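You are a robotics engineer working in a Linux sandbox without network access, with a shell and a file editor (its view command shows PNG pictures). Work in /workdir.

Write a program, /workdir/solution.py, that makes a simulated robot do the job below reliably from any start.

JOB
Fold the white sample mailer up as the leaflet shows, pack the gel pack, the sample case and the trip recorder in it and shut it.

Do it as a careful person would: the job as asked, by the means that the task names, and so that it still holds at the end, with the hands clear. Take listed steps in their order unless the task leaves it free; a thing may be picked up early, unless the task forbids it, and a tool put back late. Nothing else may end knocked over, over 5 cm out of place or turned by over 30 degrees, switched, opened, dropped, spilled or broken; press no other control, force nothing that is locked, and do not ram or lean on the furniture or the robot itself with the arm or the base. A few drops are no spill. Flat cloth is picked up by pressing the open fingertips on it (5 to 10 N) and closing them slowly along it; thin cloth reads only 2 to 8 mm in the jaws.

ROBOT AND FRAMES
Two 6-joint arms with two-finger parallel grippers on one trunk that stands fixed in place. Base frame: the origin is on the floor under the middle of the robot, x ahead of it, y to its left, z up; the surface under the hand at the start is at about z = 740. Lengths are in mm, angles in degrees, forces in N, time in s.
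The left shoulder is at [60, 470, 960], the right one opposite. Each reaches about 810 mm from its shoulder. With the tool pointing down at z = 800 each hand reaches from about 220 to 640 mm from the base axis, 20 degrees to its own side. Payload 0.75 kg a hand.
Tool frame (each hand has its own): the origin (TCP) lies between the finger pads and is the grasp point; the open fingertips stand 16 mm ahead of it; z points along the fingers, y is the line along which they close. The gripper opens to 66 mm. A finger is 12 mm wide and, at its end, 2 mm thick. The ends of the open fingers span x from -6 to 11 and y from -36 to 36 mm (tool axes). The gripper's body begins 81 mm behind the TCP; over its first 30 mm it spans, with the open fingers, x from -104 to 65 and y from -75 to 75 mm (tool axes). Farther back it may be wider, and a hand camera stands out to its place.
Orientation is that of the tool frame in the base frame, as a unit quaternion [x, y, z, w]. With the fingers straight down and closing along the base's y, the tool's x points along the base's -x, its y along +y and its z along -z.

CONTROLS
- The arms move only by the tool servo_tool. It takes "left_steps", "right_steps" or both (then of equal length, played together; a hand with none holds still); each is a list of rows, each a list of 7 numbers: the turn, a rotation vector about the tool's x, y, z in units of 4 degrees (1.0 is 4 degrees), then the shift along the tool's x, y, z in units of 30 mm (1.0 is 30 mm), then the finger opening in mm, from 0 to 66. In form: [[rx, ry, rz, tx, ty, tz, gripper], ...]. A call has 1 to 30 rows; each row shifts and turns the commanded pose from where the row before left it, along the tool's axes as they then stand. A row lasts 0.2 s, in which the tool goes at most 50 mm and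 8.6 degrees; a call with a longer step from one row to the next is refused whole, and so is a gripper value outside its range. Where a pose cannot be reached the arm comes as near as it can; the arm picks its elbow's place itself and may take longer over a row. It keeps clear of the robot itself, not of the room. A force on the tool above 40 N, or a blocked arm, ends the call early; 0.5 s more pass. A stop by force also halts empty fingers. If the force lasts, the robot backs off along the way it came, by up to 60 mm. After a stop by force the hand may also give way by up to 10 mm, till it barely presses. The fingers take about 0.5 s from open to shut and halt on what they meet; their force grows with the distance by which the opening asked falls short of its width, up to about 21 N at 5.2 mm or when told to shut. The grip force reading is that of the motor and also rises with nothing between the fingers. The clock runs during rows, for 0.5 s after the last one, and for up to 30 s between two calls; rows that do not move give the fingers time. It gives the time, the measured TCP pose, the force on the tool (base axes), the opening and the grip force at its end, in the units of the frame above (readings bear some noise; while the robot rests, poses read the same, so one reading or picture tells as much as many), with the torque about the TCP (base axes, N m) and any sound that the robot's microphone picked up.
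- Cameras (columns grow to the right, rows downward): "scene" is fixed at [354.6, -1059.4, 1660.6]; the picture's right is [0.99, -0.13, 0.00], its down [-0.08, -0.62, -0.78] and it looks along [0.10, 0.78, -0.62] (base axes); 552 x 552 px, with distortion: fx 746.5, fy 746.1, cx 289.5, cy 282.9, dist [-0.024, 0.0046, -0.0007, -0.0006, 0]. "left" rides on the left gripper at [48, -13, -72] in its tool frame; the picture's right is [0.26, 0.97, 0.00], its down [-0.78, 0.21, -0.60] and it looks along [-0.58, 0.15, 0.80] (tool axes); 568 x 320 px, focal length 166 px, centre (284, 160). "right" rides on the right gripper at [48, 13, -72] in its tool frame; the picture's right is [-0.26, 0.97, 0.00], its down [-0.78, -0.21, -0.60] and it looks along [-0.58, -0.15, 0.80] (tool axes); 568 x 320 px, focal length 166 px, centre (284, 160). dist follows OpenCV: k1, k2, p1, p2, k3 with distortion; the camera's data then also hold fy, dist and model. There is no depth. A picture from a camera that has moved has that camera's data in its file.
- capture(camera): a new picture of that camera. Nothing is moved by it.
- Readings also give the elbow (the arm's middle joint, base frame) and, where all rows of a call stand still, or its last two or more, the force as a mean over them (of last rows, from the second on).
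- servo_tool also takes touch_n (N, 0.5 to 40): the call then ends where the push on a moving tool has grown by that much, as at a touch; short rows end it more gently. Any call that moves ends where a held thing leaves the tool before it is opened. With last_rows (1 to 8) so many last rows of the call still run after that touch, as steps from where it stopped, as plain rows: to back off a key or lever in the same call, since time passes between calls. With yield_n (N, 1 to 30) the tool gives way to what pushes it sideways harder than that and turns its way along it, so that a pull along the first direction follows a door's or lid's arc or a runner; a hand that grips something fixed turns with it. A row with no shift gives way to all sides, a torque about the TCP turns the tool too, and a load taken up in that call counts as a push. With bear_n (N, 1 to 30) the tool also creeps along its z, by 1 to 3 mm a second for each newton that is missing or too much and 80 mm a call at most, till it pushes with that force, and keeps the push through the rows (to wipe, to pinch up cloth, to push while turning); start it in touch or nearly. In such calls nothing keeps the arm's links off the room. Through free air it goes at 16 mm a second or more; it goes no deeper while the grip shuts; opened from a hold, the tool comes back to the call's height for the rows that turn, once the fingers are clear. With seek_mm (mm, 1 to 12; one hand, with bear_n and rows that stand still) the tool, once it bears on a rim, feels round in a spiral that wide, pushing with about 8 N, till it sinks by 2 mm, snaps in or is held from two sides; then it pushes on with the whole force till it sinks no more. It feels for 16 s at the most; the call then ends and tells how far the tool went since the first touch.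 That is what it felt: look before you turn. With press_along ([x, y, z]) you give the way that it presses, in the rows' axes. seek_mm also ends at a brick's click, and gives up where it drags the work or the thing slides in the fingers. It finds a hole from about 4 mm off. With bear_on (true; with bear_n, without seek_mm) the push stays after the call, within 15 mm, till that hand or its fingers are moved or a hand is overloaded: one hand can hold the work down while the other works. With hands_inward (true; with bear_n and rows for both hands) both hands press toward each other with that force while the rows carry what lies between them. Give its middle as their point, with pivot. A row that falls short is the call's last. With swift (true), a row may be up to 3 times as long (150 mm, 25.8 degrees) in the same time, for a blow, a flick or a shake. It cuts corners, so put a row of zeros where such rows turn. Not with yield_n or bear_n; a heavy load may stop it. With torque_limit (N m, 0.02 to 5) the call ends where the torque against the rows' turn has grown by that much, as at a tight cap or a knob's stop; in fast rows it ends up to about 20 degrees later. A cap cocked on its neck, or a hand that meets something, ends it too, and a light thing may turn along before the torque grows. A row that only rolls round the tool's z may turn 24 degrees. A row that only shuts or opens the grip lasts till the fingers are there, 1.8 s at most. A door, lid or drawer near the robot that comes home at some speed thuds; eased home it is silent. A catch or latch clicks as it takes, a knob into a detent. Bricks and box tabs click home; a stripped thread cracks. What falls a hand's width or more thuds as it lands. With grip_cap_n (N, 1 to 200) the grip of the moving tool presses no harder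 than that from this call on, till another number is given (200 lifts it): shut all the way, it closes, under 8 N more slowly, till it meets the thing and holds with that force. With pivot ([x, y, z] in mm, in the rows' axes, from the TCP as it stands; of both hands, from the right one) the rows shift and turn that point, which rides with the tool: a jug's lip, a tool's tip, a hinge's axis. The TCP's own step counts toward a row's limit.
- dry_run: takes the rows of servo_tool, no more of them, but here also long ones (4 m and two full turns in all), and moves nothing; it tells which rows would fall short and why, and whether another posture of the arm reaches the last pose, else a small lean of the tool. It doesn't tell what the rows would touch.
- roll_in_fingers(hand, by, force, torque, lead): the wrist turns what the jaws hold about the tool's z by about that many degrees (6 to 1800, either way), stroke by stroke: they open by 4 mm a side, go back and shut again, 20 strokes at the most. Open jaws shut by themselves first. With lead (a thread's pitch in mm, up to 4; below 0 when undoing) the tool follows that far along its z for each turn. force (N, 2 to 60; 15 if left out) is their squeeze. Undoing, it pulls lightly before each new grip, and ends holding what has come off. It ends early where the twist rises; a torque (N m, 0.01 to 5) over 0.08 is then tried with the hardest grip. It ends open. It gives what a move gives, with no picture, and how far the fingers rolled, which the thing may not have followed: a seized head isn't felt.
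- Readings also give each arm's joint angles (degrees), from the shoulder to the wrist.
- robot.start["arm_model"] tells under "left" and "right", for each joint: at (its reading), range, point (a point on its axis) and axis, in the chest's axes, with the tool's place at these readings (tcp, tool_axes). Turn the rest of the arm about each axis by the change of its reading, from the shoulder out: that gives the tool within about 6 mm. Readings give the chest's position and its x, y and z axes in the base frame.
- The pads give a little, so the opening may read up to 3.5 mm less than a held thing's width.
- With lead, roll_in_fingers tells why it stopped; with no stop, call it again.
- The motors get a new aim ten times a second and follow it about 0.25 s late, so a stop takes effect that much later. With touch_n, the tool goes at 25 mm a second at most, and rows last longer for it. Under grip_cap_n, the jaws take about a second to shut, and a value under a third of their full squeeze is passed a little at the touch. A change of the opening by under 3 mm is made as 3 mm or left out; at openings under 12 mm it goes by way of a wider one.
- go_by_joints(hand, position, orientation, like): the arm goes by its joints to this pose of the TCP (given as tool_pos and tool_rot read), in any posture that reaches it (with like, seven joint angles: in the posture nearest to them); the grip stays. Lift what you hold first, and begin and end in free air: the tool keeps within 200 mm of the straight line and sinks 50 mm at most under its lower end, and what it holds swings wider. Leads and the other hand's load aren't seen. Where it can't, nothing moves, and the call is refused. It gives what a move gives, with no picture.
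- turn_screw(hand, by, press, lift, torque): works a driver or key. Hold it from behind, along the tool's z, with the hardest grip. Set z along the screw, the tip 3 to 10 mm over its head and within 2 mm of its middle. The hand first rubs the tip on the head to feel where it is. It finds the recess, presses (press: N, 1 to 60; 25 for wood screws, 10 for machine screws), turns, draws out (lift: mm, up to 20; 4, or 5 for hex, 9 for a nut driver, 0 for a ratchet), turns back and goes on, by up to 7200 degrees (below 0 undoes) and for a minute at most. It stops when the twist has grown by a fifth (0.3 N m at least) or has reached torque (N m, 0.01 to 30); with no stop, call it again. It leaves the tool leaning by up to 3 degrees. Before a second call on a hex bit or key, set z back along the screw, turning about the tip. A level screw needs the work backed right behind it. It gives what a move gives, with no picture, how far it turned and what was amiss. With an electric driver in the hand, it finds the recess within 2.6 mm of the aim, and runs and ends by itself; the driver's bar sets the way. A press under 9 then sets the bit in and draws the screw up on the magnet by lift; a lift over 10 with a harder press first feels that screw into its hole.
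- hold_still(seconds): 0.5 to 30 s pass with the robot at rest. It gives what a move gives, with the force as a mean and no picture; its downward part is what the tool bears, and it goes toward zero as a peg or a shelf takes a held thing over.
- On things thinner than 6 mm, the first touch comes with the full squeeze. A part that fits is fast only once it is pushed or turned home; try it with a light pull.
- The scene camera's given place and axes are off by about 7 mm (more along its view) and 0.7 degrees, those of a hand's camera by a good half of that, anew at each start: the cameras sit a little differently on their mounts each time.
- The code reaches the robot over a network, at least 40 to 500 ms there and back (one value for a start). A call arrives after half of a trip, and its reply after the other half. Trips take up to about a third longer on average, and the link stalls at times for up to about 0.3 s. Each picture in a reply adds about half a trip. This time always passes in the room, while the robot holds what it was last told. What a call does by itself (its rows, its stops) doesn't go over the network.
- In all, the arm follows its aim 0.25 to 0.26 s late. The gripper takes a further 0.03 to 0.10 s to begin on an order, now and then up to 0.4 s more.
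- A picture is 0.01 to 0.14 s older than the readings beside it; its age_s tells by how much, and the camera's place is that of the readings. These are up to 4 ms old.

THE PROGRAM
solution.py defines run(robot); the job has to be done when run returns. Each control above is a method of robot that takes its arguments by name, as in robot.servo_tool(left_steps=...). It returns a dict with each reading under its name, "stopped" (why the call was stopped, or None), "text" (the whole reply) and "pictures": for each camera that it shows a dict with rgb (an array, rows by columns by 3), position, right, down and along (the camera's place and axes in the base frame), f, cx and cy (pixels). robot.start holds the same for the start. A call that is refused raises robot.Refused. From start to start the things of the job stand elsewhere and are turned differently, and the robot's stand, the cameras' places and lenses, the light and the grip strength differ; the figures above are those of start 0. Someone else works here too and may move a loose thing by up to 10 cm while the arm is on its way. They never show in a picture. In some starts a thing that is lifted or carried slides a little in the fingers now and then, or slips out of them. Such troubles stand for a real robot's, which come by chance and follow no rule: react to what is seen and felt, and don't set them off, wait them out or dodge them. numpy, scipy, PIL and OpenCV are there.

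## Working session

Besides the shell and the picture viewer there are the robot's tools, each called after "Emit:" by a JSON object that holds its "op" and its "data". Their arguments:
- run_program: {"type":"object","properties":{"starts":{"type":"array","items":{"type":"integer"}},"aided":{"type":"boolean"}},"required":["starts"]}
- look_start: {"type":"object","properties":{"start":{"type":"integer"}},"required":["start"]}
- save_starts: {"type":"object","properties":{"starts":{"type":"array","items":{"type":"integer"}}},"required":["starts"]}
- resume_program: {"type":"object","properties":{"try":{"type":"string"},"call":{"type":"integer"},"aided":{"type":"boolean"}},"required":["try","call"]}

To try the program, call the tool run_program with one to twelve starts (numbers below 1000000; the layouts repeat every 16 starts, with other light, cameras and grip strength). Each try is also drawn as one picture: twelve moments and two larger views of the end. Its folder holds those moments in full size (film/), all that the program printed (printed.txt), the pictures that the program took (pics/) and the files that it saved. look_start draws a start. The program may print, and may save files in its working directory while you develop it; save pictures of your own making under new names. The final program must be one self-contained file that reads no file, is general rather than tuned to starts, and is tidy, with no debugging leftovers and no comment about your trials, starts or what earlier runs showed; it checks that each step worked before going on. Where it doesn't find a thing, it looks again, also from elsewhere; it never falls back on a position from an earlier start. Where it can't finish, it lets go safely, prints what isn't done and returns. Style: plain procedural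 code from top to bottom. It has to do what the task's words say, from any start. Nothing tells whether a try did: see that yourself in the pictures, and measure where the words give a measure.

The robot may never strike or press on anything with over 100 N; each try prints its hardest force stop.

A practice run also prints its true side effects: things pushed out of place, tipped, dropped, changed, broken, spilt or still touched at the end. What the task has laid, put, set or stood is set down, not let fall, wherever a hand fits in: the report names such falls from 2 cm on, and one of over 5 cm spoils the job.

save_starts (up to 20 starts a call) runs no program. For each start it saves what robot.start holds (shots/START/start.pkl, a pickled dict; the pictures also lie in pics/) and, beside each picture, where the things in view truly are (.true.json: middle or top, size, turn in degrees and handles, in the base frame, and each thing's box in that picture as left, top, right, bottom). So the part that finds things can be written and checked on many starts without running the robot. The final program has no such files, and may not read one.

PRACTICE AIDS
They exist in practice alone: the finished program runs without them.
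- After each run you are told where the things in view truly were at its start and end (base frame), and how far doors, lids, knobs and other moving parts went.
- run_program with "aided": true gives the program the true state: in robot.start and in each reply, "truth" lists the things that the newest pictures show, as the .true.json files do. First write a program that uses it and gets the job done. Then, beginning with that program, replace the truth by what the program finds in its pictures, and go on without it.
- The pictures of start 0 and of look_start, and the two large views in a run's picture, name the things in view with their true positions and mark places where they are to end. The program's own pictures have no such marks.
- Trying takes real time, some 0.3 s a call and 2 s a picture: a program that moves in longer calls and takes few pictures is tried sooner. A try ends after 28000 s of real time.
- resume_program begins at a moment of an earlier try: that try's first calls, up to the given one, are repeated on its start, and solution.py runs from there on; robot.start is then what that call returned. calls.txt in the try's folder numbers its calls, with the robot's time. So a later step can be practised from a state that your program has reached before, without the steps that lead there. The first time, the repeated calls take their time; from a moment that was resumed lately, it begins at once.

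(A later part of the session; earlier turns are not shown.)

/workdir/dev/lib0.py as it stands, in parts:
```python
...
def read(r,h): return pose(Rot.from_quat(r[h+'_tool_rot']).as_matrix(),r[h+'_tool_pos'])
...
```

```bash
cd /workdir && cat > dev/unused.py <<'EOF'
import ast,collections
src=open('solution.py').read(); t=ast.parse(src)
loads=collections.Counter(n.id for n in ast.walk(t) if isinstance(n,ast.Name) and isinstance(n.ctx,ast.Load))
for n in t.body:
    names=[]
    if isinstance(n,(ast.FunctionDef,ast.ClassDef)): names=[n.name]
    elif isinstance(n,ast.Assign): names=[m.id for tt in n.targets for m in ast.walk(tt) if isinstance(m,ast.Name)]
    elif isinstance(n,(ast.Import,ast.ImportFrom)): names=[(a.asname or a.name).split('.')[0] for a in n.names]
    for nm in names:
        if loads[nm]==0: print('unused top',nm,n.lineno)
for f in ast.walk(t):
    if isinstance(f,ast.FunctionDef):
        l={n.id for n in ast.walk(f) if isinstance(n,ast.Name) and isinstance(n.ctx,ast.Load)}
        for n in ast.walk(f):
            if isinstance(n,ast.Name) and isinstance(n.ctx,ast.Store) and n.id not in l and n.id!='_': print('unused local',f.name,n.id,n.lineno)
        for a in f.args.args:
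            if a.arg not in l: print('unused arg',f.name,a.arg)
import builtins
defined={n.id for n in ast.walk(t) if isinstance(n,ast.Name) and isinstance(n.ctx,ast.Store)}|{n.name for n in ast.walk(t) if isinstance(n,(ast.FunctionDef,ast.ClassDef))}|{a.arg for n in ast.walk(t) if isinstance(n,ast.arguments) for a in n.args+n.kwonlyargs+([n.vararg] if n.vararg else [])+([n.kwarg] if n.kwarg else [])}|{(a.asname or a.name).split('.')[0] for n in ast.walk(t) if isinstance(n,(ast.Import,ast.ImportFrom)) for a in n.names}|{n.name for n in ast.walk(t) if isinstance(n,ast.ExceptHandler)}
print('undefined',[k for k in loads if k not in defined and not hasattr(builtins,k)])
print('max line',max(len(l) for l in src.splitlines()))
EOF
python3 dev/unused.py; sed -n 1,520p solution.py
```

```text
unused top run 1903
undefined []
max line 132
"""Folds the sample mailer, packs it and shuts it.

Lengths are in mm, angles in degrees, forces in N. Poses are 4 x 4 matrices.
The mailer's frame has its origin under the middle of the floor, X along the
front wall and Y toward the lid.
"""
import re
from contextlib import suppress

import cv2
import numpy as np
from scipy.optimize import least_squares
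from scipy.spatial.transform import Rotation

HANDS = ('left', 'right')
SIDE = {'left': 1, 'right': -1}
OTHER = {'left': 'right', 'right': 'left'}
TABLE = 740.0
EX, EY, EZ = np.eye(3)

S = {}  # what the program knows: the robot, its last reply, the arms, the mailer


class Trouble(Exception):
    """A step can't be finished."""


# ---------------------------------------------------------------- geometry

def sin(deg):
    return np.sin(np.radians(deg))


def cos(deg):
    return np.cos(np.radians(deg))


def wrap(deg, period=360):
    return (deg + period / 2) % period - period / 2


def unit(v):
    return np.array(v, float) / np.linalg.norm(v)


def heading(v):
    return np.degrees(np.arctan2(v[1], v[0]))


def level(deg):
    return np.array([cos(deg), sin(deg), 0.0])


def turn(axis, deg):
    x, y, z = axis
    k = np.array([[0, -z, y], [z, 0, -x], [-y, x, 0]]) / np.linalg.norm(axis)
    return np.eye(3) + sin(deg) * k + (1 - cos(deg)) * k @ k


def turn_vector(R):
    return np.degrees(Rotation.from_matrix(R).as_rotvec())


def pose(R, p):
    T = np.eye(4)
    T[:3, :3], T[:3, 3] = R, p
    return T


def inverse(T):
    return pose(T[:3, :3].T, -T[:3, :3].T @ T[:3, 3])


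def apply(T, points):
    return np.asarray(points, float) @ T[:3, :3].T + T[:3, 3]


def shifted(T, by):
    return pose(T[:3, :3], T[:3, 3] + by)


def twist(x, centre=(0, 0, 0)):
    """A shift x[:3] and a turn x[3:] about centre."""
    R = Rotation.from_rotvec(np.radians(x[3:6])).as_matrix()
    return pose(R, x[:3] + centre - R @ centre)


def difference(A, B):
    """The twist that leads from A to B, in A's axes."""
    D = inverse(A) @ B
    return np.r_[D[:3, 3], turn_vector(D[:3, :3])]


def axes(along, closing):
    """Tool axes with the fingers along one direction, closing along another."""
    z = unit(along)
    y = unit(closing - z * (z @ closing))
    return np.column_stack([np.cross(y, z), y, z])


def placed(R, point, on_tool):
    """The tool pose that puts the tool's point on_tool at point."""
    return pose(R, np.asarray(point, float) - R @ np.asarray(on_tool, float))


def line(A, B, step=20, angle=5):
    """Poses from A (left out) to B."""
    d = difference(A, B)
    n = int(np.ceil(max(np.linalg.norm(d[:3]) / step, np.linalg.norm(d[3:]) / angle, 1)))
    return [A @ twist(d * (i + 1) / n) for i in range(n)]


# ---------------------------------------------------------------- the mailer's blank

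def mirrored(points):
    return [(-x, y) for x, y in reversed(points)]


def both_halves(points):
    return points + mirrored(points)


def blank():
    """For each panel: its parent, a point and the axis of its crease, and its outline."""
    panels = {
        'floor': (None, (0, 0), (1, 0), both_halves([(91.5, -56.6), (91.5, 56.6)])),
        'front wall': ('floor', (0, -56.6), (-1, 0), both_halves([(92, -99.6), (92, -56.6)])),
        'wall top': ('front wall', (0, -99.6), (-1, 0), both_halves([(88.4, -106.6), (88.4, -99.6)])),
        'inner wall': ('wall top', (0, -106.6), (-1, 0), both_halves(
            [(32.5, -146), (35, -149), (66, -149), (68.5, -146), (86, -146), (88.4, -106.6)])),
        'back wall': ('floor', (0, 56.6), (1, 0), both_halves([(92, 56.6), (92, 99.7)])),
        'lid': ('back wall', (0, 99.7), (1, 0), both_halves([(87, 99.7), (87, 202.7)])),
        'flap': ('lid', (0, 202.7), (1, 0), both_halves([(81.8, 202.7), (71.3, 236.6)]))}
    for s, name, flip in ((1, 'right ', list), (-1, 'left ', mirrored)):
        panels[name + 'side'] = ('floor', (91.5 * s, 0), (0, -s), flip(
            [(91.5, -53.3), (134.6, -53.3), (134.6, 53.3), (91.5, 53.3)]))
        panels[name + 'front ear'] = (name + 'side', (0, -53.3), (-1, 0), flip(
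            [(94.5, -53.3), (94.5, -108.4), (123, -108.4), (132.3, -89), (132.5, -53.3)]))
        panels[name + 'back ear'] = (name + 'side', (0, 53.3), (1, 0), flip(
            [(94.5, 53.3), (132.5, 53.3), (132.4, 83), (122.5, 102.5), (94.5, 102.5)]))
        panels[name + 'wing'] = ('lid', (87 * s, 0), (0, -s), flip(
            [(87, 105.3), (95, 107), (101, 111.3), (112.5, 125), (122.2, 143), (122.2, 181), (87, 195.2)]))
    return panels


PANELS = blank()
CREASES = list(PANELS)[1:]
SLOT = [(31.8, -52), (31.8, -47.5), (68.7, -47.5), (68.7, -52)]
CARD = 3.0

# In the order of packing: length, width and height; the place across the mailer's floor;
# the range of hue and the least brightness of its colour; how saturated that may look.
THINGS = {'gel pack': {'size': (79, 44, 22), 'place': -51, 'colour': (195, 227, 0.2), 'shades': (0.68, 0.55, 0.42, 0.8, 0.3)},
          'sample case': {'size': (78, 44, 24), 'place': 6, 'colour': (120, 176, 0.08), 'shades': (0.45, 0.3, 0.18)},
          'trip recorder': {'size': (68, 32, 18), 'place': 53, 'colour': (32, 80, 0.15), 'shades': (0.4, 0.25, 0.14)}}


# ---------------------------------------------------------------- what has to be estimated

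def unknowns():
    """Where each unknown lies in the estimate, and how far off it may be at first."""
    parts = {'mailer': [300, 300, 180], 'scene': [6, 6, 14, 0.6, 0.6, 0.6]}
    for hand in HANDS:
        parts[hand, 'joints'] = [1.2, 0.8, 0.8, 2.5, 2.5, 2.5]
        parts[hand, 'stand'] = [6, 4, 3, 0.4, 0.4, 0.1]
        parts[hand, 'camera'] = [4, 4, 8, 0.3, 0.3, 0.3]
        parts[hand, 'rest'] = [0.7, 0.7, 0.7, 0.15, 0.15, 0.15]
    parts.update({name: [0.1] for name in CREASES})
    ends = np.cumsum([len(v) for v in parts.values()])
    at = {key: np.arange(end - len(v), end) for (key, v), end in zip(parts.items(), ends)}
    return at, np.concatenate(list(parts.values()))


AT, SPREAD = unknowns()


def believe(key, value, spread):
    """Drops what was known of an unknown and takes a new guess for it."""
    at = AT[key]
    S['x'][at] = value
    S['P'][at, :] = S['P'][:, at] = 0
    S['P'][at, at] = np.square(spread)


def believe_all(panels, angles, spread):
    for panel, angle in zip(panels, np.broadcast_to(angles, len(panels))):
        believe(panel, angle, spread)


def mailer(x=None):
    px, py, yaw = (S['x'] if x is None else x)[AT['mailer']]
    return pose(turn(EZ, yaw), [px, py, TABLE])


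def angle_of(panel):
    return S['x'][AT[panel][0]]


def panel_poses(x):
    """What carries each panel from the flat blank to where it stands, in the mailer's frame."""
    poses = {'floor': np.eye(4)}
    for name in CREASES:
        parent, point, axis, _ = PANELS[name]
        R, p = turn([*axis, 0], x[AT[name][0]]), np.array([*point, CARD / 2])
        poses[name] = poses[parent] @ pose(R, p - R @ p)
    return poses


def given_pose(picture):
    R = np.column_stack([picture['right'], picture['down'], picture['along']])
    return pose(Rotation.from_matrix(R).as_matrix(), picture['position'])


# ---------------------------------------------------------------- arms

JOINTS = [0, 1, 3, 4, 5, 6]
LOWEST = np.array([-170, -100, 8, -165, 10, -170])
HIGHEST = np.array([170, 68, 170, 165, 122, 170])
FRICTION = np.array([0.14, 0.68, 0.43, 0.2, 0.22, 0.1])     # degrees of lag
STIFFNESS = np.array([1350, 4600, 6000, 700, 1850, 400])    # N mm per degree
DROOP = np.array([0, -0.15, 0, 0, 0, 0])
CHEST = np.array([0, 0, 960.0])


def forward(hand, q):
    """The tool's pose by the arm's model, and its change per degree of each joint."""
    model = S[hand]['model']
    R, t, columns = np.eye(3), CHEST, []
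    for angle, k in zip(q, JOINTS):
        axis, point = unit(model['axis'][k]), np.array(model['point'][k])
        columns.append((R @ axis, R @ point + t))
        Q = turn(axis, angle - model['at'][k])
        t, R = t + R @ (point - Q @ point), R @ Q
    T = pose(R @ S[hand]['tool axes'], R @ model['tcp'] + t)
    a, p = np.array(columns).transpose(1, 0, 2)
    return T, np.vstack([np.radians(np.cross(a, T[:3, 3] - p).T), a.T])


def shoulder(hand):
    return CHEST + S[hand]['model']['point'][1]


def backward(hand, T, q):
    """Joint angles near q for a pose by the model, and how far they miss it."""
    q, weight = np.array(q, float), np.array([1, 1, 1, 3.5, 3.5, 3.5])
    for _ in range(30):
        C, J = forward(hand, q)
        miss = weight * np.r_[T[:3, 3] - C[:3, 3], turn_vector(T[:3, :3] @ C[:3, :3].T)]
        if np.linalg.norm(miss) < 0.02:
            break
        J = J * weight[:, None]
        step = np.linalg.solve(J.T @ J + 1e-3 * np.eye(6), J.T @ miss)
        q += step * min(1, 25 / np.abs(step).max())
    return q, np.linalg.norm(miss)


def true_pose(hand, q, x=None):
    """Where the tool truly is at these joint readings, by the estimate x."""
    x = S['x'] if x is None else x
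    return (twist(x[AT[hand, 'stand']], shoulder(hand)) @ forward(hand, q + x[AT[hand, 'joints']])[0]
            @ twist(x[AT[hand, 'rest']]))


def joints_for(hand, T, near):
    """The joint readings at which the tool truly is at T, or None."""
    stand, offsets, rest = (S['x'][AT[hand, part]] for part in ('stand', 'joints', 'rest'))
    q, miss = backward(hand, inverse(twist(stand, shoulder(hand))) @ T @ inverse(twist(rest)), near + offsets)
    q = q - offsets
    return q if miss < 0.5 and np.all(q > LOWEST) and np.all(q < HIGHEST) else None


def posture_for(hand, T):
    """Joint readings for T with the elbow up and the wrist bent down, or None."""
    wrist = T[:3, 3] - 200 * T[:3, 2] - shoulder(hand)
    if np.linalg.norm(wrist) > 604:
        return None
    for roll in (0, 120, -120):
        seed = np.array([-SIDE[hand] * heading(wrist), 20, 80, 0, 70, roll])
        q = joints_for(hand, T, seed)
        if q is not None:
            return q
    return None


def read_pose(hand):
    reply = S['reply']
    return pose(Rotation.from_quat(reply[hand + '_tool_rot']).as_matrix(), reply[hand + '_tool_pos'])


def read_joints(hand):
    return backward(hand, read_pose(hand), np.array(S['reply'][hand + '_joint angles'])[JOINTS])[0]


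def where(hand, on_tool=None):
    """The tool's pose as it stands, or the place of a point of it."""
    T = true_pose(hand, read_joints(hand))
    return T if on_tool is None else apply(T, on_tool)


def aim(hand):
    """The pose that the hand was last sent to."""
    return true_pose(hand, S[hand]['q'])


def begin(robot):
    S.update(robot=robot, reply=robot.start, things={}, room=600, clicks=0, hold=0, x=np.zeros(len(SPREAD)), P=np.diag(SPREAD ** 2))
    for hand in HANDS:
        model = robot.start['arm_model'][hand]
        S[hand] = {'model': model, 'gap': 66.0, 'force': np.zeros(3), 'trips': 0, 'taken': None,
                   'tool axes': Rotation.from_matrix(np.array(model['tool_axes']).T).as_matrix()}
        S[hand].update(command=read_pose(hand), q=read_joints(hand),
                       mount=inverse(read_pose(hand)) @ given_pose(robot.start['pictures'][hand]))


def listen(reply):
    """Counts the clicks of the mailer's tabs."""
    S['clicks'] += str(reply.get('heard')).count('click')
    return reply


def give(hand, q, force):
    """How far the joints give when the fingertips press with that force."""
    return np.degrees(forward(hand, q)[1][:3].T @ force) / STIFFNESS


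def drive(plans, rest=2, lead=1):
    """Plays, for each hand, a list of (joint readings, force to press with, finger gap).

    The joints are soft, so each command leads by what friction and that force
    take. Returns False if the robot stopped the move.
    """
    commands = {}
    count = max(len(plan) for plan in plans.values()) + rest
    for hand, plan in plans.items():
        arm, sense, commands[hand] = S[hand], np.zeros(6), []
        for i in range(count):
            q, force, gap = plan[min(i, len(plan) - 1)]
            push, before = give(hand, q, force), give(hand, arm['q'], arm['force'])
            sense = np.clip(sense + (q + push - arm['q'] - before) / 0.08, -1, 1) * (i < count - 1 or rest == 0)
            commands[hand].append((forward(hand, q + lead * FRICTION * sense + DROOP + push)[0], gap))
            arm.update(q=q, force=force, gap=gap)
    return play(commands)


def play(commands):
    """Sends the hands through their lists of (commanded pose, finger gap)."""
    rows, source = {hand: [] for hand in commands}, []
    for i, aims in enumerate(zip(*commands.values())):
        parts = max(len(line(S[hand]['command'], T, 48, 8.4)) for hand, (T, _) in zip(commands, aims))
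        source += [i] * parts
        for hand, (T, gap) in zip(commands, aims):
            for left in range(parts, 0, -1):
                d = difference(S[hand]['command'], T) / left
                rows[hand].append([*map(float, np.r_[d[3:] / 4, d[:3] / 30]), float(gap)])
                S[hand]['command'] = S[hand]['command'] @ twist(d)
    for i in range(0, len(source), 30):
        S['reply'] = listen(S['robot'].servo_tool(**{hand + '_steps': r[i:i + 30] for hand, r in rows.items()}))
        if S['reply']['stopped']:
            for hand in HANDS:
                S[hand].update(command=read_pose(hand), trips=0)
            slip = re.search(r'row (\d+).*left the tool', S['reply']['stopped'])
            if slip:
                done = source[min(i + int(slip[1]), len(source)) - 1]
                return play({hand: aims[done + 1:] or aims[-1:] for hand, aims in commands.items()})
            for hand in HANDS:
                S[hand].update(q=read_joints(hand), force=np.zeros(3))
            return False
    return True


def take_bearings(hand):
    """At rest in free air, corrects the tally of the commands by where the arm has got to."""
    arm = S[hand]
    arm['trips'] += 1
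    miss = difference(forward(hand, arm['q'])[0], read_pose(hand))
    arm['command'] = arm['command'] @ twist(miss * max(1 / arm['trips'], 0.4, 1 - 6 / np.linalg.norm(miss[:3])))


def plan_for(hand, poses, force=(0, 0, 0), gap=None):
    """A plan through the poses; force and gap are one value or one for each pose."""
    forces = np.broadcast_to(np.array(force, float), (len(poses), 3))
    gaps = np.broadcast_to(S[hand]['gap'] if gap is None else gap, len(poses))
    q, plan = S[hand]['q'], []
    for T, f, g in zip(poses, forces, gaps):
        q = joints_for(hand, T, q)
        if q is None:
            raise Trouble(f'the {hand} hand does not reach {T[:3, 3].round()}')
        plan.append((q, f, g))
    return plan


def follow(hand, poses, force=(0, 0, 0), gap=None, rest=2):
    return drive({hand: plan_for(hand, poses, force, gap)}, rest)


def move(hand, T, force=(0, 0, 0), gap=None, step=20, rest=2):
    return follow(hand, line(aim(hand), T, step), force, gap, rest)


def travel(goals, gaps=None):
    """Swings one hand or both through free air, joint by joint, to their goal poses."""
    plans = {}
    for hand, T in goals.items():
        q0, q1 = S[hand]['q'], posture_for(hand, T)
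        if q1 is None:
            raise Trouble(f'the {hand} hand does not reach {T[:3, 3].round()}')
        gap = (gaps or {}).get(hand, S[hand]['gap'])
        marks = [true_pose(hand, q) for q in np.linspace(q0, q1, 6)]
        size = np.sum([np.abs(np.linalg.norm(difference(A, B).reshape(2, 3), axis=1))
                       for A, B in zip(marks, marks[1:])], axis=0)
        n = int(max(size[0] / 30, size[1] / 5.5)) + 2
        plans[hand] = []
        for share in (1 - cos(np.linspace(0, 180, n + 1)[1:])) / 2:
            q = q0 + (q1 - q0) * share
            C = true_pose(hand, q)
            sag = marks[0][2, 3] + (T[2, 3] - marks[0][2, 3]) * share - C[2, 3]
            raised = joints_for(hand, shifted(C, sag * EZ), q) if sag > 1 else None
            plans[hand].append((q if raised is None else raised, np.zeros(3), gap))
    if not drive(plans):
        raise Trouble('an arm met something on its way')
    for hand in goals:
        take_bearings(hand)


# ---------------------------------------------------------------- pictures

def take(camera):
    return view_of(camera, listen(S['robot'].capture(camera=camera))['pictures'][camera])


def view_of(camera, picture):
    """A picture with what is needed to measure in it."""
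    view = dict(picture, camera=camera)
    red = picture['rgb'][:, :, 0].astype(np.float32)
    view['light'] = np.log(cv2.GaussianBlur(red, (0, 0), 0.7) + 25)
    dark = (picture['rgb'].mean(2) < 0.25 * np.percentile(picture['rgb'].mean(2), 88)).astype(np.uint8)
    if camera in HANDS:
        tool = given_pose(picture) @ inverse(S[camera]['mount'])
        view['q'] = backward(camera, tool, read_joints(camera))[0]
        dark *= about_hands(view)
    dark = cv2.morphologyEx(dark, cv2.MORPH_OPEN, np.ones((5, 5), np.uint8))
    view['robot'] = cv2.dilate(dark, np.ones((7, 7), np.uint8)).astype(np.float32)
    return view


def about_hands(view):
    """The part of a picture in which a hand may show."""
    rows, columns = np.indices(view['light'].shape, np.float32)
    rays = np.dstack([columns - view['cx'], rows - view['cy'], np.full_like(rows, view['f'])])
    rays /= np.linalg.norm(rays, axis=2, keepdims=True)
    near = np.zeros(rows.shape, bool)
    for hand in HANDS:
        half = S['reply'][hand + '_finger_gap'] / 2
        balls = [(4, s * (half + 1 + 0.25 * d), 12 - d, 11 + 0.55 * d) for s in (1, -1) for d in (0, 8, 18, 30, 45, 60)]
        if hand == view['camera']:
            T = inverse(S[hand]['mount'] @ twist(S['x'][AT[hand, 'camera']]))
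            balls += [(-30, y, -60, 50) for y in (-70, 0, 70)]
        else:
            T = inverse(camera_pose(view)) @ where(hand)
            balls += [(0, 0, -90, 90), (-80, 0, -120, 60), (0, 0, -180, 70)]
        for *centre, radius in balls:
            centre = apply(T, centre).astype(np.float32)
            near |= rays @ centre > np.sqrt(max(centre @ centre - radius ** 2, 0))
    return near


def camera_pose(view, x=None):
    x, camera = S['x'] if x is None else x, view['camera']
    if camera == 'scene':
        return given_pose(view) @ twist(x[AT['scene']])
    return true_pose(camera, view['q'], x) @ S[camera]['mount'] @ twist(x[AT[camera, 'camera']])


def project(view, points):
    """Pixels of points given in the camera's frame."""
    depth = np.maximum(points[..., 2], 1e-3)
    a, b = points[..., 0] / depth, points[..., 1] / depth
    if 'dist' in view:
        k1, k2, p1, p2, k3 = view['dist']
        r = np.minimum(a * a + b * b, 2)
        a, b = a * k + 2 * p1 * a * b + p2 * (r + 2 * a * a), b * k + p1 * (r + 2 * b * b) + 2 * p2 * a * b
    return np.stack([view['f'] * a + view['cx'], view.get('fy', view['f']) * b + view['cy']], -1)


def under_pixel(view, pixel, height):
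    """The point at that height over the table which a pixel shows, and its depth."""
    camera = camera_pose(view)
    ray = camera[:3, :3] @ [*(pixel - [view['cx'], view['cy']]) / view['f'], 1]
    depth = (TABLE + height - camera[2, 3]) / min(ray[2], -1e-6)
    return camera[:3, 3] + depth * ray, depth


def sample(image, pixels, outside=None):
    pixels = np.clip(pixels, -9999, 9999).astype(np.float32)
    border = cv2.BORDER_REPLICATE if outside is None else cv2.BORDER_CONSTANT
    return cv2.remap(image, pixels[..., 0], pixels[..., 1], cv2.INTER_LINEAR, borderMode=border,
                     borderValue=outside or 0)


def across(view, points, along, outward):
    """Pixels of edge points, and unit vectors along and outward across the edge there."""
    pixels = project(view, points)
    t = project(view, points + 0.5 * along) - pixels
    t /= np.linalg.norm(t, axis=1, keepdims=True) + 1e-9
    n = t[:, ::-1] * [1, -1]
    n *= np.where(((project(view, points + 0.5 * outward) - pixels) * n).sum(1) < 0, -1, 1)[:, None]
    return pixels, t, n


def steps_across(view, pixels, t, n, offsets):
    """How much the light falls going outward, at each offset across each edge point."""
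    spots = pixels[:, None] + offsets[..., None] * n[:, None]
    fall = 0
    for along in (-1, 0, 1):
        inner, outer = (np.exp(sample(view['light'], spots + along * t[:, None] + s * n[:, None])) for s in (-1, 1))
        fall = fall + (inner - outer) / 3
    return fall / np.exp(sample(view['light'], spots)).max(1, keepdims=True), spots
```

```bash
cd /workdir && sed -n 521,1130p solution.py
```

```text
def best_offsets(score, offsets, reach):
    """The strongest near peak of each row of scores: its offset and its height."""
    peak = np.zeros_like(score, bool)
    peak[:, 1:-1] = (score[:, 1:-1] >= score[:, :-2]) & (score[:, 1:-1] > score[:, 2:])
    merit = np.minimum(score, 0.25) * np.exp(-0.5 * (offsets / (0.8 * reach)) ** 2) + 0.1 * score
    k, i = np.clip(np.argmax(np.where(peak, merit, -1), 1), 1, len(offsets) - 2), np.arange(len(score))
    a, b, c = score[i, k - 1], score[i, k], score[i, k + 1]
    return offsets[k] + 0.25 * np.clip((a - c) / np.minimum(a - 2 * b + c, -1e-6), -1, 1), b * peak[i, k]


def refine(x, keys, misfit, scale, noise):
    """Steps from x toward the estimate that agrees best with the pixel misfits and with what is known."""
    at = np.concatenate([AT[key] for key in keys])
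    r = misfit(x)
    J = np.zeros((len(r), len(x)))
    for i in at:
        J[:, i] = (misfit(x + 0.01 * (np.arange(len(x)) == i)) - r) / 0.01
    known, start = np.linalg.inv(S['P']), x
    for _ in range(4):
        now = r + J @ (x - start)
        weight = 1 / (1 + (now / scale) ** 2) ** 2 / noise ** 2
        P = np.linalg.inv(known + J.T @ (J * weight[:, None]))
        x = x - P @ (J.T @ (weight * now) + known @ (x - S['x']))
    return x, (P + P.T) / 2


# ---------------------------------------------------------------- the fingers in the hand's picture

def finger_edges():
    """Points on the outline of the open fingers' ends, with the way along and the way out."""
    rows = []
    for s in (1, -1):
        rows += [([x, 33 * s, 16], EX, EZ) for x in np.linspace(1, 7, 8)]
        for x, back, out in ((9.1, [0.19, 0.46 * s, -1], EX), (-1.1, [-0.32, 0.08 * s, -1], -EX)):
            rows += [(np.add([x, 33 * s, 16], np.multiply(k, back)), back, out) for k in np.linspace(3, 18, 8)]
    return np.array(rows).transpose(1, 0, 2)


def find_fingers(view):
    """Learns from the open fingers' outline how the camera sits on the hand."""
    hand, at = view['camera'], AT[view['camera'], 'camera']
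    points, along, outward = finger_edges()

    def seen_from(x):
        return inverse(S[hand]['mount'] @ twist(x[at]))

    x = S['x'].copy()
    T = seen_from(x)
    n = across(view, apply(T, points), along @ T[:3, :3].T, outward @ T[:3, :3].T)[2]
    shifts = np.stack(np.meshgrid(np.arange(-14, 15.), np.arange(-14, 15.), np.arange(-24, 25., 2)), -1).reshape(-1, 3)
    pixels = project(view, apply(T, points) - shifts[:, None])
    rise = sample(view['light'], pixels + 1.5 * n) - sample(view['light'], pixels - 1.5 * n)
    x[at[:3]] += shifts[np.argmax(np.minimum(rise, 0.6).sum(1))]
    for reach in (3, 2):
        T = seen_from(x)
        pixels, t, n = across(view, apply(T, points), along @ T[:3, :3].T, outward @ T[:3, :3].T)
        offsets = np.arange(-reach, reach + 0.1, 0.5)
        offset, strength = best_offsets(-steps_across(view, pixels, t, n, offsets[None])[0], offsets, reach)
        found, good = pixels + offset[:, None] * n, strength > 0.15

        def misfit(x):
            return ((project(view, apply(seen_from(x), points)) - found) * n).sum(1)[good]

        x, P = refine(x, [(hand, 'camera')], misfit, 0.4 * reach, 0.8)
    if np.sum(np.abs(misfit(x)) < 0.8) < 0.7 * len(points):
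        return False
    S.update(x=x, P=P)
    return True


# ---------------------------------------------------------------- the mailer in a picture

def inside(points, outline):
    a = np.array(outline, float)
    b = np.roll(a, -1, 0)
    x, y = points[:, :1], points[:, 1:2]
    crossing = (b[:, 0] - a[:, 0]) * (y - a[:, 1]) / (b[:, 1] - a[:, 1] + 1e-12) + a[:, 0]
    return (((a[:, 1] > y) != (b[:, 1] > y)) & (x < crossing)).sum(1) % 2 == 1


def edge_table():
    """Points along the blank's edges: panel, place, way along, way out, and what lies next to it."""
    rows = []
    for index, (name, (parent, _, _, outline)) in enumerate(PANELS.items()):
        for loop in [outline] + ([SLOT, mirrored(SLOT)] if name == 'floor' else []):
            for a, b in zip(np.array(loop, float), np.roll(loop, -1, 0)):
                length = np.linalg.norm(b - a)
                along = (b - a) / length
                out = along[::-1] * [1, -1]
                for s in np.arange(2 + length % 4 / 2, length - 1.9, 4):
                    p = a + s * along
                    near = [[n for n in PANELS if inside((p + d * out)[None], PANELS[n][3])[0]] for d in (1, 3, 5)]
                    crease = loop is outline and near[0]
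                    if not crease or near[0] == [parent]:
                        rows.append([index, *p, CARD / 2, *along, 0, *out, 0, bool(crease), any(near)])
    rows = np.array(rows)
    return {'panel': rows[:, 0].astype(int), 'point': rows[:, 1:4], 'along': rows[:, 4:7], 'out': rows[:, 7:10],
            'crease': rows[:, 10] > 0, 'narrow': rows[:, 11] > 0}


EDGES = edge_table()


def edge_frames(view, x):
    """For each panel, what carries its points on the flat blank into the camera's frame."""
    seen = inverse(camera_pose(view, x)) @ mailer(x)
    return np.array([seen @ T for T in panel_poses(x).values()])


def carried(frames, vectors, shift=1):
    return np.einsum('nij,nj->ni', frames[:, :3, :3], vectors) + shift * frames[:, :3, 3]


def hidden(frames, points, panel):
    """Which points, given in the camera's frame, lie behind another panel."""
    behind = np.zeros(len(points), bool)
    for index, (T, (_, _, _, outline)) in enumerate(zip(frames, PANELS.values())):
        eye, local = inverse(T)[:3, 3], apply(inverse(T), points)
        face = CARD * (eye[2] > CARD / 2)
        share = (face - eye[2]) / (local[:, 2] - eye[2] + 1e-9)
        hit = eye + share[:, None] * (local - eye)
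        behind |= (panel != index) & (share > 0) & (np.abs(local[:, 2] - face) > 0.5) & (share < 1) & inside(hit, outline)
    return behind


def family(panels):
    """Which edge points belong to these panels or to those that hang on them."""
    names = list(panels)
    for name in CREASES:
        names += [name] * (PANELS[name][0] in names)
    return np.isin(EDGES['panel'], [list(PANELS).index(name) for name in names])


def edges_in(view, x, chosen):
    """The chosen edge points that the estimate x lets the camera see, and how they lie in its frame and its picture."""
    edges = {key: column[chosen] for key, column in EDGES.items()}
    frames, panel = edge_frames(view, x), edges['panel']
    own = frames[panel]
    lying = np.array([T[2, 2] > 0.97 and abs(apply(T, [*PANELS[n][1], 0])[2]) < 4 for n, T in panel_poses(x).items()])
    bent = np.array([False] + [abs(x[AT[n][0]]) > 35 for n in CREASES])
    facing = np.sign(-(carried(own, edges['point']) * own[:, :3, 2]).sum(1))
    local = edges['point'] + np.outer(facing, EZ) * CARD / 2
    points = carried(own, local)
    pixels, t, n = across(view, points, carried(own, edges['along'], 0), carried(own, edges['out'], 0))
    thickness = ((project(view, points - CARD * facing[:, None] * own[:, :3, 2]) - pixels) * n).sum(1)
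    edges.update(lying=lying[panel], local=local, point=points, pixel=pixels, t=t, n=n, thickness=thickness)
    seen = (points[:, 2] > 25) & (bent[panel] | ~edges['crease']) & ~hidden(frames, points, panel)
    return {key: column[seen] for key, column in edges.items()}


def match_edges(view, x, reach, chosen):
    """Looks for the chosen edge points within reach pixels of where x puts them.

    Returns the pixel misfits of the ones that it finds, as a function of the
    estimate, and how clear each of those is that should be in view.
    """
    edges = edges_in(view, x, chosen & ~(EDGES['narrow'] & (reach > 5)))
    pixels, t, n, lying = (edges[key] for key in ('pixel', 't', 'n', 'lying'))
    if len(pixels) == 0:
        return None, np.zeros(0)
    offsets = np.arange(-reach - 0.5, reach + 0.6, 0.5)
    fall, spots = steps_across(view, pixels, t, n, offsets[None])
    rim = steps_across(view, pixels, t, n, offsets + np.maximum(edges['thickness'], 0)[:, None])[0]
    score = np.where(lying[:, None], fall, (np.abs(fall) + np.abs(rim)) * 0.7)
    score[sample(view['robot'], spots, 1) > 0.3] = 0
    offset, strength = best_offsets(score, offsets, reach)
    shown = sample(view['robot'], pixels[None], 1)[0] < 0.3
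    good = shown & (strength > 0.04)
    found = pixels + offset[:, None] * n

    def misfit(x):
        at = project(view, carried(edge_frames(view, x)[edges['panel'][good]], edges['local'][good]))
        return ((at - found[good]) * n[good]).sum(1) * np.where(lying[good], 1, 0.5)

    return misfit, strength[shown]


def track(view, x, reaches, without=()):
    """Fits the estimate to the mailer's edges. Returns it, and for each edge point in view how clearly it fits."""
    camera = view['camera']
    keys = ['mailer'] + [n for n in CREASES if S['P'][AT[n][0], AT[n][0]] > 0.05 and n not in without]
    keys += ['scene'] if camera == 'scene' else [(camera, part) for part in ('joints', 'stand', 'camera', 'rest')]
    for reach in reaches:
        misfit, strength = match_edges(view, x, reach, ~family(without))
        if np.sum(strength > 0.04) < 20:
            return x, S['P'], np.zeros(20)
        x, P = refine(x, keys, misfit, 0.25 * reach, 0.5 * reach)
    fits = np.zeros(len(strength))
    fits[strength > 0.04] = np.abs(misfit(x)) < 0.8
    return x, P, fits * np.clip(strength / 0.25, 0, 1)


def measure_angle(view, x, panel, unsure):
    """The angle of a panel at which its edges show best, or None; the unsure panels are left out.

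    Seen edge-on, its edge would lie on the line of its crease, so that counts for less.
    """
    chosen = family([panel]) & ~family(unsure) & ~EDGES['crease']
    angles, scores = np.arange(-45 if 'ear' in panel else 0, 120, 2.5), []
    for angle in angles:
        trial = x.copy()
        trial[AT[panel]] = angle
        strength = match_edges(view, trial, 1, chosen)[1]
        eye = inverse(edge_frames(view, trial)[list(PANELS).index(panel)])[:3, 3] - [*PANELS[panel][1], CARD / 2]
        edge_on = 'ear' not in panel and abs(eye[2]) < 0.16 * np.linalg.norm(np.cross(eye, [*PANELS[panel][2], 0]))
        scores.append(np.sum(np.minimum(strength, 0.3) - 0.08) * (0.4 if edge_on else 1))
    best = np.argmax(np.convolve(scores, [0.5, 1, 0.5], 'same') - ((angles - x[AT[panel]]) / 60) ** 2)
    return angles[best] if scores[best] > 0.8 else None


def edge_maps(view):
    """For eight directions, where the light falls that way; and for eight more, where it changes either way."""
    down, right = np.gradient(view['light'])
    falls = np.array([np.clip(-right * cos(a) - down * sin(a) - 0.4 * np.abs(down * cos(a) - right * sin(a)), 0, 0.05)
                      for a in range(0, 360, 45)], np.float32) * (1 - view['robot'])
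    blur = 1.5 if view['camera'] == 'scene' else 2.5
    maps = [*falls, *(0.7 * (falls + np.roll(falls, 4, 0)))]
    return np.pad([cv2.GaussianBlur(m, (0, 0), blur) - 0.6 * cv2.GaussianBlur(m, (0, 0), 4 * blur) for m in maps],
                  ((0, 0), (1, 1), (1, 1)))


def search(view, far, swing, without):
    """Tries the mailer at all places within far mm and swing degrees of the estimate. Returns the best ones."""
    maps, chosen, x = edge_maps(view), ~family(without) & ~EDGES['narrow'], S['x'].copy()
    ticks = np.arange(-far, far + 1, 5.0)
    shifts = np.stack(np.meshgrid(ticks, ticks, [0]), -1).reshape(-1, 3)
    shifts = shifts[np.linalg.norm(shifts, axis=1) < 1.15 * far]
    moves, scores, places = (shifts @ camera_pose(view)[:3, :3]).astype(np.float32), [], []
    for yaw in x[AT['mailer'][2]] + np.arange(-swing, swing + 1, 4):
        x[AT['mailer'][2]] = yaw
        edges = {key: column[::3] for key, column in edges_in(view, x, chosen).items()}
        way = np.round(heading(edges['n'].T) / 45).astype(int) % 8 + 8 * ~edges['lying']
        pixels = project(view, edges['point'].astype(np.float32) + moves[:, None]) + 1.5
        columns, rows = np.clip(pixels, 0, np.array(maps.shape[:0:-1]) - 1).astype(int).transpose(2, 0, 1)
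        scores.append(maps[way, rows, columns].sum(1))
        places.append(x[AT['mailer']] + shifts)
    scores, places, best = np.concatenate(scores), np.vstack(places), []
    for _ in range(4):
        best.append(places[np.argmax(scores)])
        scores[np.abs(wrap(places - best[-1], np.array([9999, 9999, 360]))).max(1) < 14] = -np.inf
    return best


def locate(view, area=None, panels=(), least=0.3):
    """Finds the mailer in a view and learns from it, if its edges fit at least so clearly.

    It is looked for at the estimate and in the area of so many mm and degrees round that.
    The panels named may stand at any angle; they have to show, but for the ears on a side.
    """
    if view['camera'] in HANDS:
        believe((view['camera'], 'rest'), 0, SPREAD[AT[view['camera'], 'rest']])
    results = []
    for start in [S['x'][AT['mailer']]] + (search(view, *area, panels) if area else []):
        x = S['x'].copy()
        x[AT['mailer']] = start
        results.append(track(view, x, (4, 3, 2, 2) if view['camera'] == 'scene' else (12, 8, 5, 3, 2, 2), panels))
    x, P, fits = max(results, key=lambda result: np.sum(result[2] - 0.25))
    if fits.mean() < least or np.mean(fits > 0) < 0.5 or np.sum(fits > 0) < 40:
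        return False
    if panels:
        for i, panel in enumerate(panels):
            angle = measure_angle(view, x, panel, panels[i + 1:])
            if angle is not None:
                x[AT[panel]] = angle
                believe(panel, angle, 4)
            elif i == 0 or 'ear' not in panel:
                return False
        x, P, _ = track(view, x, (2, 2))
    S.update(x=x, P=P)
    return True


def table_map(view, image, middle, half, step, outside=None):
    """An image of the view redrawn as seen from above: x grows along the rows' index, y along the columns'."""
    ticks = np.arange(-half, half + 0.1, step)
    grid = np.stack(np.meshgrid(middle[0] + ticks, middle[1] + ticks, [TABLE], indexing='ij'), -1)[:, :, 0]
    points = apply(inverse(camera_pose(view)), grid)
    pixels = np.where(points[..., 2:] > 20, project(view, points), -9999)
    return sample(image, pixels, outside), grid


def leaflet_foot(view):
    """How far ahead the table is free before the leaflet begins, or None if the view doesn't show it."""
    light, grid = table_map(view, view['light'], [720, 0], 120, 3)
    robot = table_map(view, view['robot'], [720, 0], 120, 3, outside=1)[0] > 0.1
    rise = np.clip(np.where(robot[4:] | robot[:-4], 0, light[4:] - light[:-4]), -0.25, 0.25)
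    columns = np.arange(rise.shape[1])
    lines = [np.round(row + slope * (columns - columns.mean())).astype(int)
             for row in range(len(rise)) for slope in np.arange(-0.25, 0.26, 0.025)]
    lines = [rows for rows in lines if 0 <= rows.min() and rows.max() < len(rise)]
    scores = np.array([rise[rows, columns].mean() for rows in lines])
    if scores.max() < 0.1:
        return None
    return min(grid[rows.min() + 2, 0, 0] for rows, score in zip(lines, scores) if score > 0.7 * scores.max())
< truncated lines 295-303 >
...tle cut, in its own frame: x along it, z up from its foot."""
    length, width, height = THINGS[name]['size']
    return np.array([(sx * (length / 2 - cut), sy * (width / 2 - 2 + cut), z)
                     for sx in (1, -1) for sy in (1, -1) for cut in (0, 2) for z in (1, height - 0.5)])


def patches(view, name, saturation):
    """The outlines of the patches that have the thing's colour, the largest first."""
    first, last, brightness = THINGS[name]['colour']
    hsv = cv2.cvtColor(cv2.GaussianBlur(view['rgb'].astype(np.float32) / 255, (0, 0), 0.6), cv2.COLOR_RGB2HSV)
    mask = cv2.inRange(hsv, (first, saturation, brightness), (last, 1, 1))
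    mask = cv2.morphologyEx(mask, cv2.MORPH_OPEN, np.ones((3, 3), np.uint8))
    loops = cv2.findContours(mask, cv2.RETR_EXTERNAL, cv2.CHAIN_APPROX_NONE)[0]
    return [loop[:, 0] for loop in sorted(loops, key=cv2.contourArea, reverse=True) if len(loop) > 12]


def fit_thing(view, name, points, start, free):
    """Moves the thing from the pose start, along and about its free axes, till its outline runs round the points.

    Returns the pose and how well it agrees, from 0 to 1.
    """
    seen, corners = inverse(camera_pose(view)), corners_of(name)
    hull = cv2.convexHull(points.astype(np.float32))[:, 0]
    rim = np.vstack([np.linspace(a, b, int(np.linalg.norm(b - a)) + 1, False) for a, b in zip(hull, np.roll(hull, -1, 0))])
    rim = rim[::len(rim) // 120 + 1]
    bare = sample(cv2.erode(1 - view['robot'], np.ones((3, 3)), borderValue=0), rim[None], 0)[0] > 0.7

    def moved(x):
        return start @ twist(np.eye(6)[free].T @ x, corners.mean(0))

    def misfit(x):
        outside = (rim @ WAYS.T - (project(view, apply(seen @ moved(x), corners)) @ WAYS.T).max(0)).max(1) + 0.5
        return np.r_[np.where(bare, outside, np.maximum(outside, 0)), x / 25]

    x = least_squares(misfit, np.zeros(3), loss='soft_l1', x_scale=5, max_nfev=40).x
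    area = cv2.contourArea(cv2.convexHull(project(view, apply(seen @ moved(x), corners)).astype(np.float32)))
    close = np.abs(misfit(x)[:len(rim)]) < 1 + 0.025 * np.sqrt(area)
    filled = cv2.contourArea(hull) / area
    return moved(x), close.mean() * min(filled / 0.8, 1.1 / max(filled, 0.1), 1) * min(bare.mean() / 0.6, 1)


def spot_thing(view, name):
    """The thing's pose on the table, if the view shows it. Glare pales its colour, so paler shades are tried too."""
    found = [(None, 0.72)]
    for saturation in THINGS[name]['shades']:
        loops, tried = patches(view, name, saturation), []
        for loop in loops[:12]:
            middle = loop.mean(0)
            (x, y, _), depth = under_pixel(view, middle, 15)
            near = [i for i, o in enumerate(loops) if np.linalg.norm(o.mean(0) - middle) < 75 * view['f'] / depth]
            if 170 < x < 820 and abs(y) < 560 and near not in tried:
                tried.append(near)
                found += [fit_thing(view, name, np.vstack([loops[i] for i in near]), pose(turn(EZ, yaw), [x, y, TABLE]), [0, 1, 5])
                          for yaw in (0, 60, 120)]
        if max(agreement for _, agreement in found) > 0.92:
            break
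    return max(found, key=lambda result: result[1])[0]


# ---------------------------------------------------------------- looking

TIP = np.array([4, 0, 16.0])        # between the fingertips, in the tool's frame
MIDDLE = np.array([0, 44, 0.0])     # of the flat blank


def pointing(hand, target, distance, tilt, swing=0, roll=0):
    """A pose that points at target, leaning away from the hand's own shoulder."""
    way = heading(target - shoulder(hand)) + SIDE[hand] * swing
    along = level(way) * sin(tilt) - EZ * cos(tilt)
    return pose(axes(along, level(way + 90)) @ turn(EZ, SIDE[hand] * roll), target - along * distance)


def viewing(hand, target, distance, tilt=30, swing=0, roll=0):
    """A pose that points at target: with about that tilt, and as the arm's reach allows."""
    least = np.interp(np.linalg.norm((target - shoulder(hand))[:2]), [480, 700], [0, 30])
    most = np.degrees(np.arcsin(np.clip((target[0] - 250) / distance, 0.1, 0.7)))
    poses = [pointing(hand, target, distance, max(min(tilt, most), least) + more, swing, roll) for more in (0, -10, 10, -20, 20)]
    return next((T for T in poses if posture_for(hand, T) is not None), aim(hand))


def park(*hands):
    goals = {hand: pointing(hand, np.array([400, SIDE[hand] * 250, TABLE]), 200, 25, -10, -90) for hand in hands}
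    goals = {hand: T for hand, T in goals.items() if np.linalg.norm(difference(aim(hand), T)) > 10}
    if goals:
        travel(goals, {hand: 66 for hand in goals})


def unsettle(mm, degrees):
    """Allows for the mailer having shifted by so much."""
    at = AT['mailer']
    S['P'][at, at] += np.square([mm, mm, degrees])


def calibrate():
    """Finds the blank, and learns from pictures of it where the hands truly are."""
    pictures = S['robot'].start['pictures']
    for hand in HANDS:
        find_fingers(view_of(hand, pictures[hand]))
    believe('mailer', [400, 0, 0], SPREAD[AT['mailer']])
    found = locate(view_of('scene', pictures['scene']), (210, 180))
    park(*HANDS)
    if not (found or locate(take('scene'), (210, 180))):
        survey('left')
        park('left')
    for hand in HANDS:
        area = (45, 8)
        for nearer, *stance in ((0, 220, 25, 0, 0), (60, 130, 10, 0, -70), (50, 120, 45, -40, -90), (60, 120, 20, 20, 60)):
            middle = apply(mailer(), MIDDLE)
            T = pointing(hand, middle + nearer * level(heading(shoulder(hand) - middle)), *stance)
            if posture_for(hand, T) is not None:
                travel({hand: T})
                view = take(hand)
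                if locate(view, area, least=0.55) or locate_afresh(view):
                    area = None
        park(hand)


def locate_afresh(view, panels=()):
    """Finds the mailer in a view wherever it may have got to."""
    known = S['P'].copy()
    unsettle(100, 40)
    if locate(view, (110, 32), panels, 0.55) or locate(view, (180, 180), panels, 0.45):
        return True
    S['P'] = known
    return False


def survey(hand, *panels, target=MIDDLE, distance=200, tilt=30):
    """Looks where the mailer lies and how these of its panels stand, from elsewhere if need be."""
    unsettle(3, 1.5)
    for stance in ((distance, tilt, 0), (distance + 40, 35, -25), (distance + 60, 20, 20)):
        travel({hand: viewing(hand, apply(mailer(), target), *stance)}, {hand: 66})
        view = take(hand)
        if locate(view, None, panels, 0.6) or locate_afresh(view, panels):
            return
    if not locate_afresh(take('scene'), panels):
        raise Trouble('the mailer is not to be seen')


# ---------------------------------------------------------------- holding and sliding the mailer

def pressing(hand, point):
    """The pose in which the shut fingertips touch point, leaning toward their own shoulder."""
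    tilt = np.interp(np.linalg.norm((point - shoulder(hand))[:2]), [400, 520, 600, 670, 720], [12, 25, 30, 34, 45])
    R = pointing(hand, point, 0, tilt, -10, -90)[:3, :3]
    return placed(R, point, TIP + 2 * np.sign(-R[2, 1]) * EY)


def press_down(goals, newtons):
    """Brings the shut fingertips over their goals, sets them down and presses."""
    travel({hand: shifted(T, 70 * EZ) for hand, T in goals.items()}, {hand: 0 for hand in goals})
    heights, forces = [52, 34, 18, 8, 4, 1, 0, 0, 0], newtons * np.array([0, 0, 0, 0, 0, 0.1, 0.4, 0.7, 1])
    drive({hand: plan_for(hand, [shifted(T, z * EZ) for z in heights], np.outer(-forces, EZ))
           for hand, T in goals.items()})


def let_up(*hands, by=80):
    """Eases off what the hands press with and lifts them straight up."""
    heights = np.r_[0, 0, 3, np.arange(10, by, 20), by]
    drive({hand: plan_for(hand, [shifted(where(hand), z * EZ) for z in heights],
                          np.outer(np.arange(len(heights)) == 0, S[hand]['force'] / 2)) for hand in hands})


def dragging(hand, track, newtons):
    """Plans the way of fingertips that press on something and draw it along a track."""
    pull = [newtons / 2 * unit(b - a) for a, b in zip(track, track[1:])] + [np.zeros(3)]
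    return plan_for(hand, [pressing(hand, p) for p in [*track[1:], track[-1]]], np.array(pull) - newtons * EZ)


def slide_stroke(shift, swing):
    """With a fingertip of each hand on the flat blank, shifts its middle and turns it about that.

    The fingers slip a little, least of all on the small outer panels, so they press there and go farther.
    """
    B, near = mailer(), np.clip(S['room'] - 375, 266, 320)
    shares = np.linspace(0, 1, int(np.linalg.norm(shift) / 10 + abs(swing) / 3.5) + 3)
    places = [placed(turn(EZ, 1.3 * swing * k) @ B[:3, :3], apply(B, MIDDLE) + 1.1 * shift * k, MIDDLE) for k in shares]
    spots = [(s * x, y, CARD) for s in (1, -1) for x, y in ((112, -80), (113, 0), (112, 78), (104, 160), (45, 219), (50, -126))]

    def awkward(hand, track):
        return np.max(np.maximum(np.linalg.norm((track - shoulder(hand))[:, :2], axis=1), 480)
                      + 4 * np.maximum(near - track[:, 0], 0))

    ways = [np.array([apply(P, spot) for P in places]) for spot in spots]
    tracks = min(({'left': a, 'right': b} for a in ways for b in ways if np.min((a - b)[:, 1]) > 130),
                 key=lambda pair: sum(awkward(*item) ** 4 for item in pair.items()))
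    press_down({hand: pressing(hand, track[0]) for hand, track in tracks.items()}, 6)
    drive({hand: dragging(hand, track, 6) for hand, track in tracks.items()})
    let_up(*HANDS, by=70)
    moved = placed(turn(EZ, swing) @ B[:3, :3], apply(B, MIDDLE) + shift, MIDDLE)
    believe('mailer', [*moved[:2, 3], heading(moved[:3, 0])], [30, 30, 15])


def way_to(goal):
    """The shift of the mailer's middle and the turn that bring it to goal."""
    return apply(goal, MIDDLE) - apply(mailer(), MIDDLE), wrap(heading(goal[:3, 0]) - heading(mailer()[:3, 0]))


def lay_blank(goal):
    """Slides and turns the flat blank until it lies at goal."""
    for _ in range(12):
        survey('left')
        shift, swing = way_to(goal)
        if np.linalg.norm(shift) < 10 and abs(swing) < 5:
            return
        park(*HANDS)
        shift -= 18 * EX * (abs(swing) > 52 and S['room'] < 680)
        slide_stroke(shift, 0 if np.linalg.norm(shift) > 70 else swing / np.ceil(abs(swing) / 52 + 0.01))
        park('right')
    raise Trouble('the blank does not slide to where it can be folded')


# ---------------------------------------------------------------- one hand holds, the other works

def hold(hand, spot):
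    """Presses the mailer to the table at this spot of it."""
    S['hold'] = 20
    press_down({hand: pressing(hand, apply(mailer(), [*spot, CARD]))}, S['hold'])


def hold_and_look(hand, spot, target, *panels):
    """The other hand holds the mailer at spot; this one looks at target, where it is going to work."""
    other = OTHER[hand]
    for _ in range(3):
        park(*HANDS)
        hold(other, spot)
        survey(hand, *panels, target=target, distance=135)
        if np.linalg.norm(where(other, TIP) - apply(mailer(), [*spot, CARD])) < 12:
            return
        let_up(other)
    raise Trouble('the mailer does not keep still')


def wait(seconds):
    S['reply'] = listen(S['robot'].hold_still(seconds=seconds))


def braced(hand, plan, rest=2, lead=1, share=0.8):
    """Plays one hand's plan while the other one bears against it."""
    other = OTHER[hand]
    forces = [-share * force * [1, 1, 0] - S['hold'] * EZ for _, force, _ in plan]
    return drive({hand: plan, other: [(S[other]['q'], force, S[other]['gap']) for force in forces]}, rest, lead)


def work(hand, poses, forces=(0, 0, 0), gap=None, rest=2):
    return braced(hand, plan_for(hand, poses, forces, gap), rest)


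# ---------------------------------------------------------------- folding a lying panel

SPREAD_GAP = 28
CREASE_TORQUE = 260     # N mm


def crease_frame(panel, along=0):
    """A frame on the panel's crease, so far along it: x points out over the flat panel, z up. And the panel's width."""
    _, point, axis, outline = PANELS[panel]
    if panel == 'front wall':
        outline = [p for p in PANELS['inner wall'][3] if abs(p[0]) > 68]
    out = np.array([-axis[1], axis[0], 0.0])
    origin = np.array([*point, CARD / 2]) + along * np.abs([*axis, 0])
    width = max((np.array([*p, 0]) - origin) @ out for p in outline)
    return mailer() @ pose(np.column_stack([out, np.cross(EZ, out), EZ]), origin), width


def folding(hand, C, u, z, lean, gap=SPREAD_GAP):
    """The pose in which the lower fingertip's inner edge lies u out from the crease and z over it."""
    R = C[:3, :3] @ axes([-cos(lean), 0, -sin(lean)], SIDE[hand] * np.array([sin(lean), 0, -cos(lean)]))
    return placed(R, apply(C, [u, 0, z]), lower_tip(R, gap))


def lower_tip(R, gap=SPREAD_GAP):
    return TIP - np.sign(R[2, 1]) * gap / 2 * EY


def touch_edge(hand, C, width, under, push, lean):
    """Sets the fingertip on the table and swings it, by the waist alone, against the panel's edge."""
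    out, T = C[:3, 0], folding(hand, C, width - under, -1.5, lean)
    q = plan_for(hand, line(aim(hand), T))[-1][0]
    sweep = forward(hand, q)[1][:3, 0]
    sweep, waist = sweep / (sweep @ -out), np.eye(6)[0] / (sweep @ -out)
    landing = true_pose(hand, q - waist * (under + 3.5))
    way = line(aim(hand), shifted(landing, 16 * EZ)) + [shifted(landing, z * EZ) for z in (9, 4, 1, 0, 0, 0)]
    work(hand, way, np.outer([0] * (len(way) - 1) + [-2], EZ), SPREAD_GAP)
    u, _, z = apply(inverse(C), where(hand, lower_tip(T)))
    q, short = joints_for(hand, shifted(landing, max(z + 1.5, 0) * EZ), S[hand]['q']), u - width + under
    plan = [(q + waist * short * a, 6 * b * unit(sweep) - EZ, SPREAD_GAP) for a, b in ((0.5, 0), (1, 0.3), (1, 1))]
    plan += [(q + waist * short, -out * push * b - 0.3 * push * EZ, SPREAD_GAP) for b in (0.6, 0.8, 1)]
    braced(hand, plan, rest=0, lead=0)


def break_crease(hand, C, width, angle):
    """Swings the panel's edge up by friction, so that a finger fits under it afterward. Returns whether it held."""
    out, lift = C[:3, 0], CREASE_TORQUE / width
    push = max(1.5 * lift + 1, 7)
    touch_edge(hand, C, width, 1, push, 74)
    up, on = EZ * cos(angle / 2) - out * sin(angle / 2), lower_tip(aim(hand))
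    start, force = where(hand, on), lift * up - push * (out * cos(angle / 2) + EZ * sin(angle / 2))
    rise = short = width * sin(angle)
    for _ in range(4):
        shares = np.linspace(0, 1, int(short / width * 15) + 2)
        work(hand, [shifted(aim(hand), short * k * up) for k in shares],
             [S[hand]['force'] + min(2 * k, 1) * (force - S[hand]['force']) for k in shares], rest=0)
        short = rise - (where(hand, on) - start) @ up
        held = S['reply'][hand + '_grip_force'] > 1.2
        if short < 0.08 * width or not held:
            break
    T = where(hand)
```

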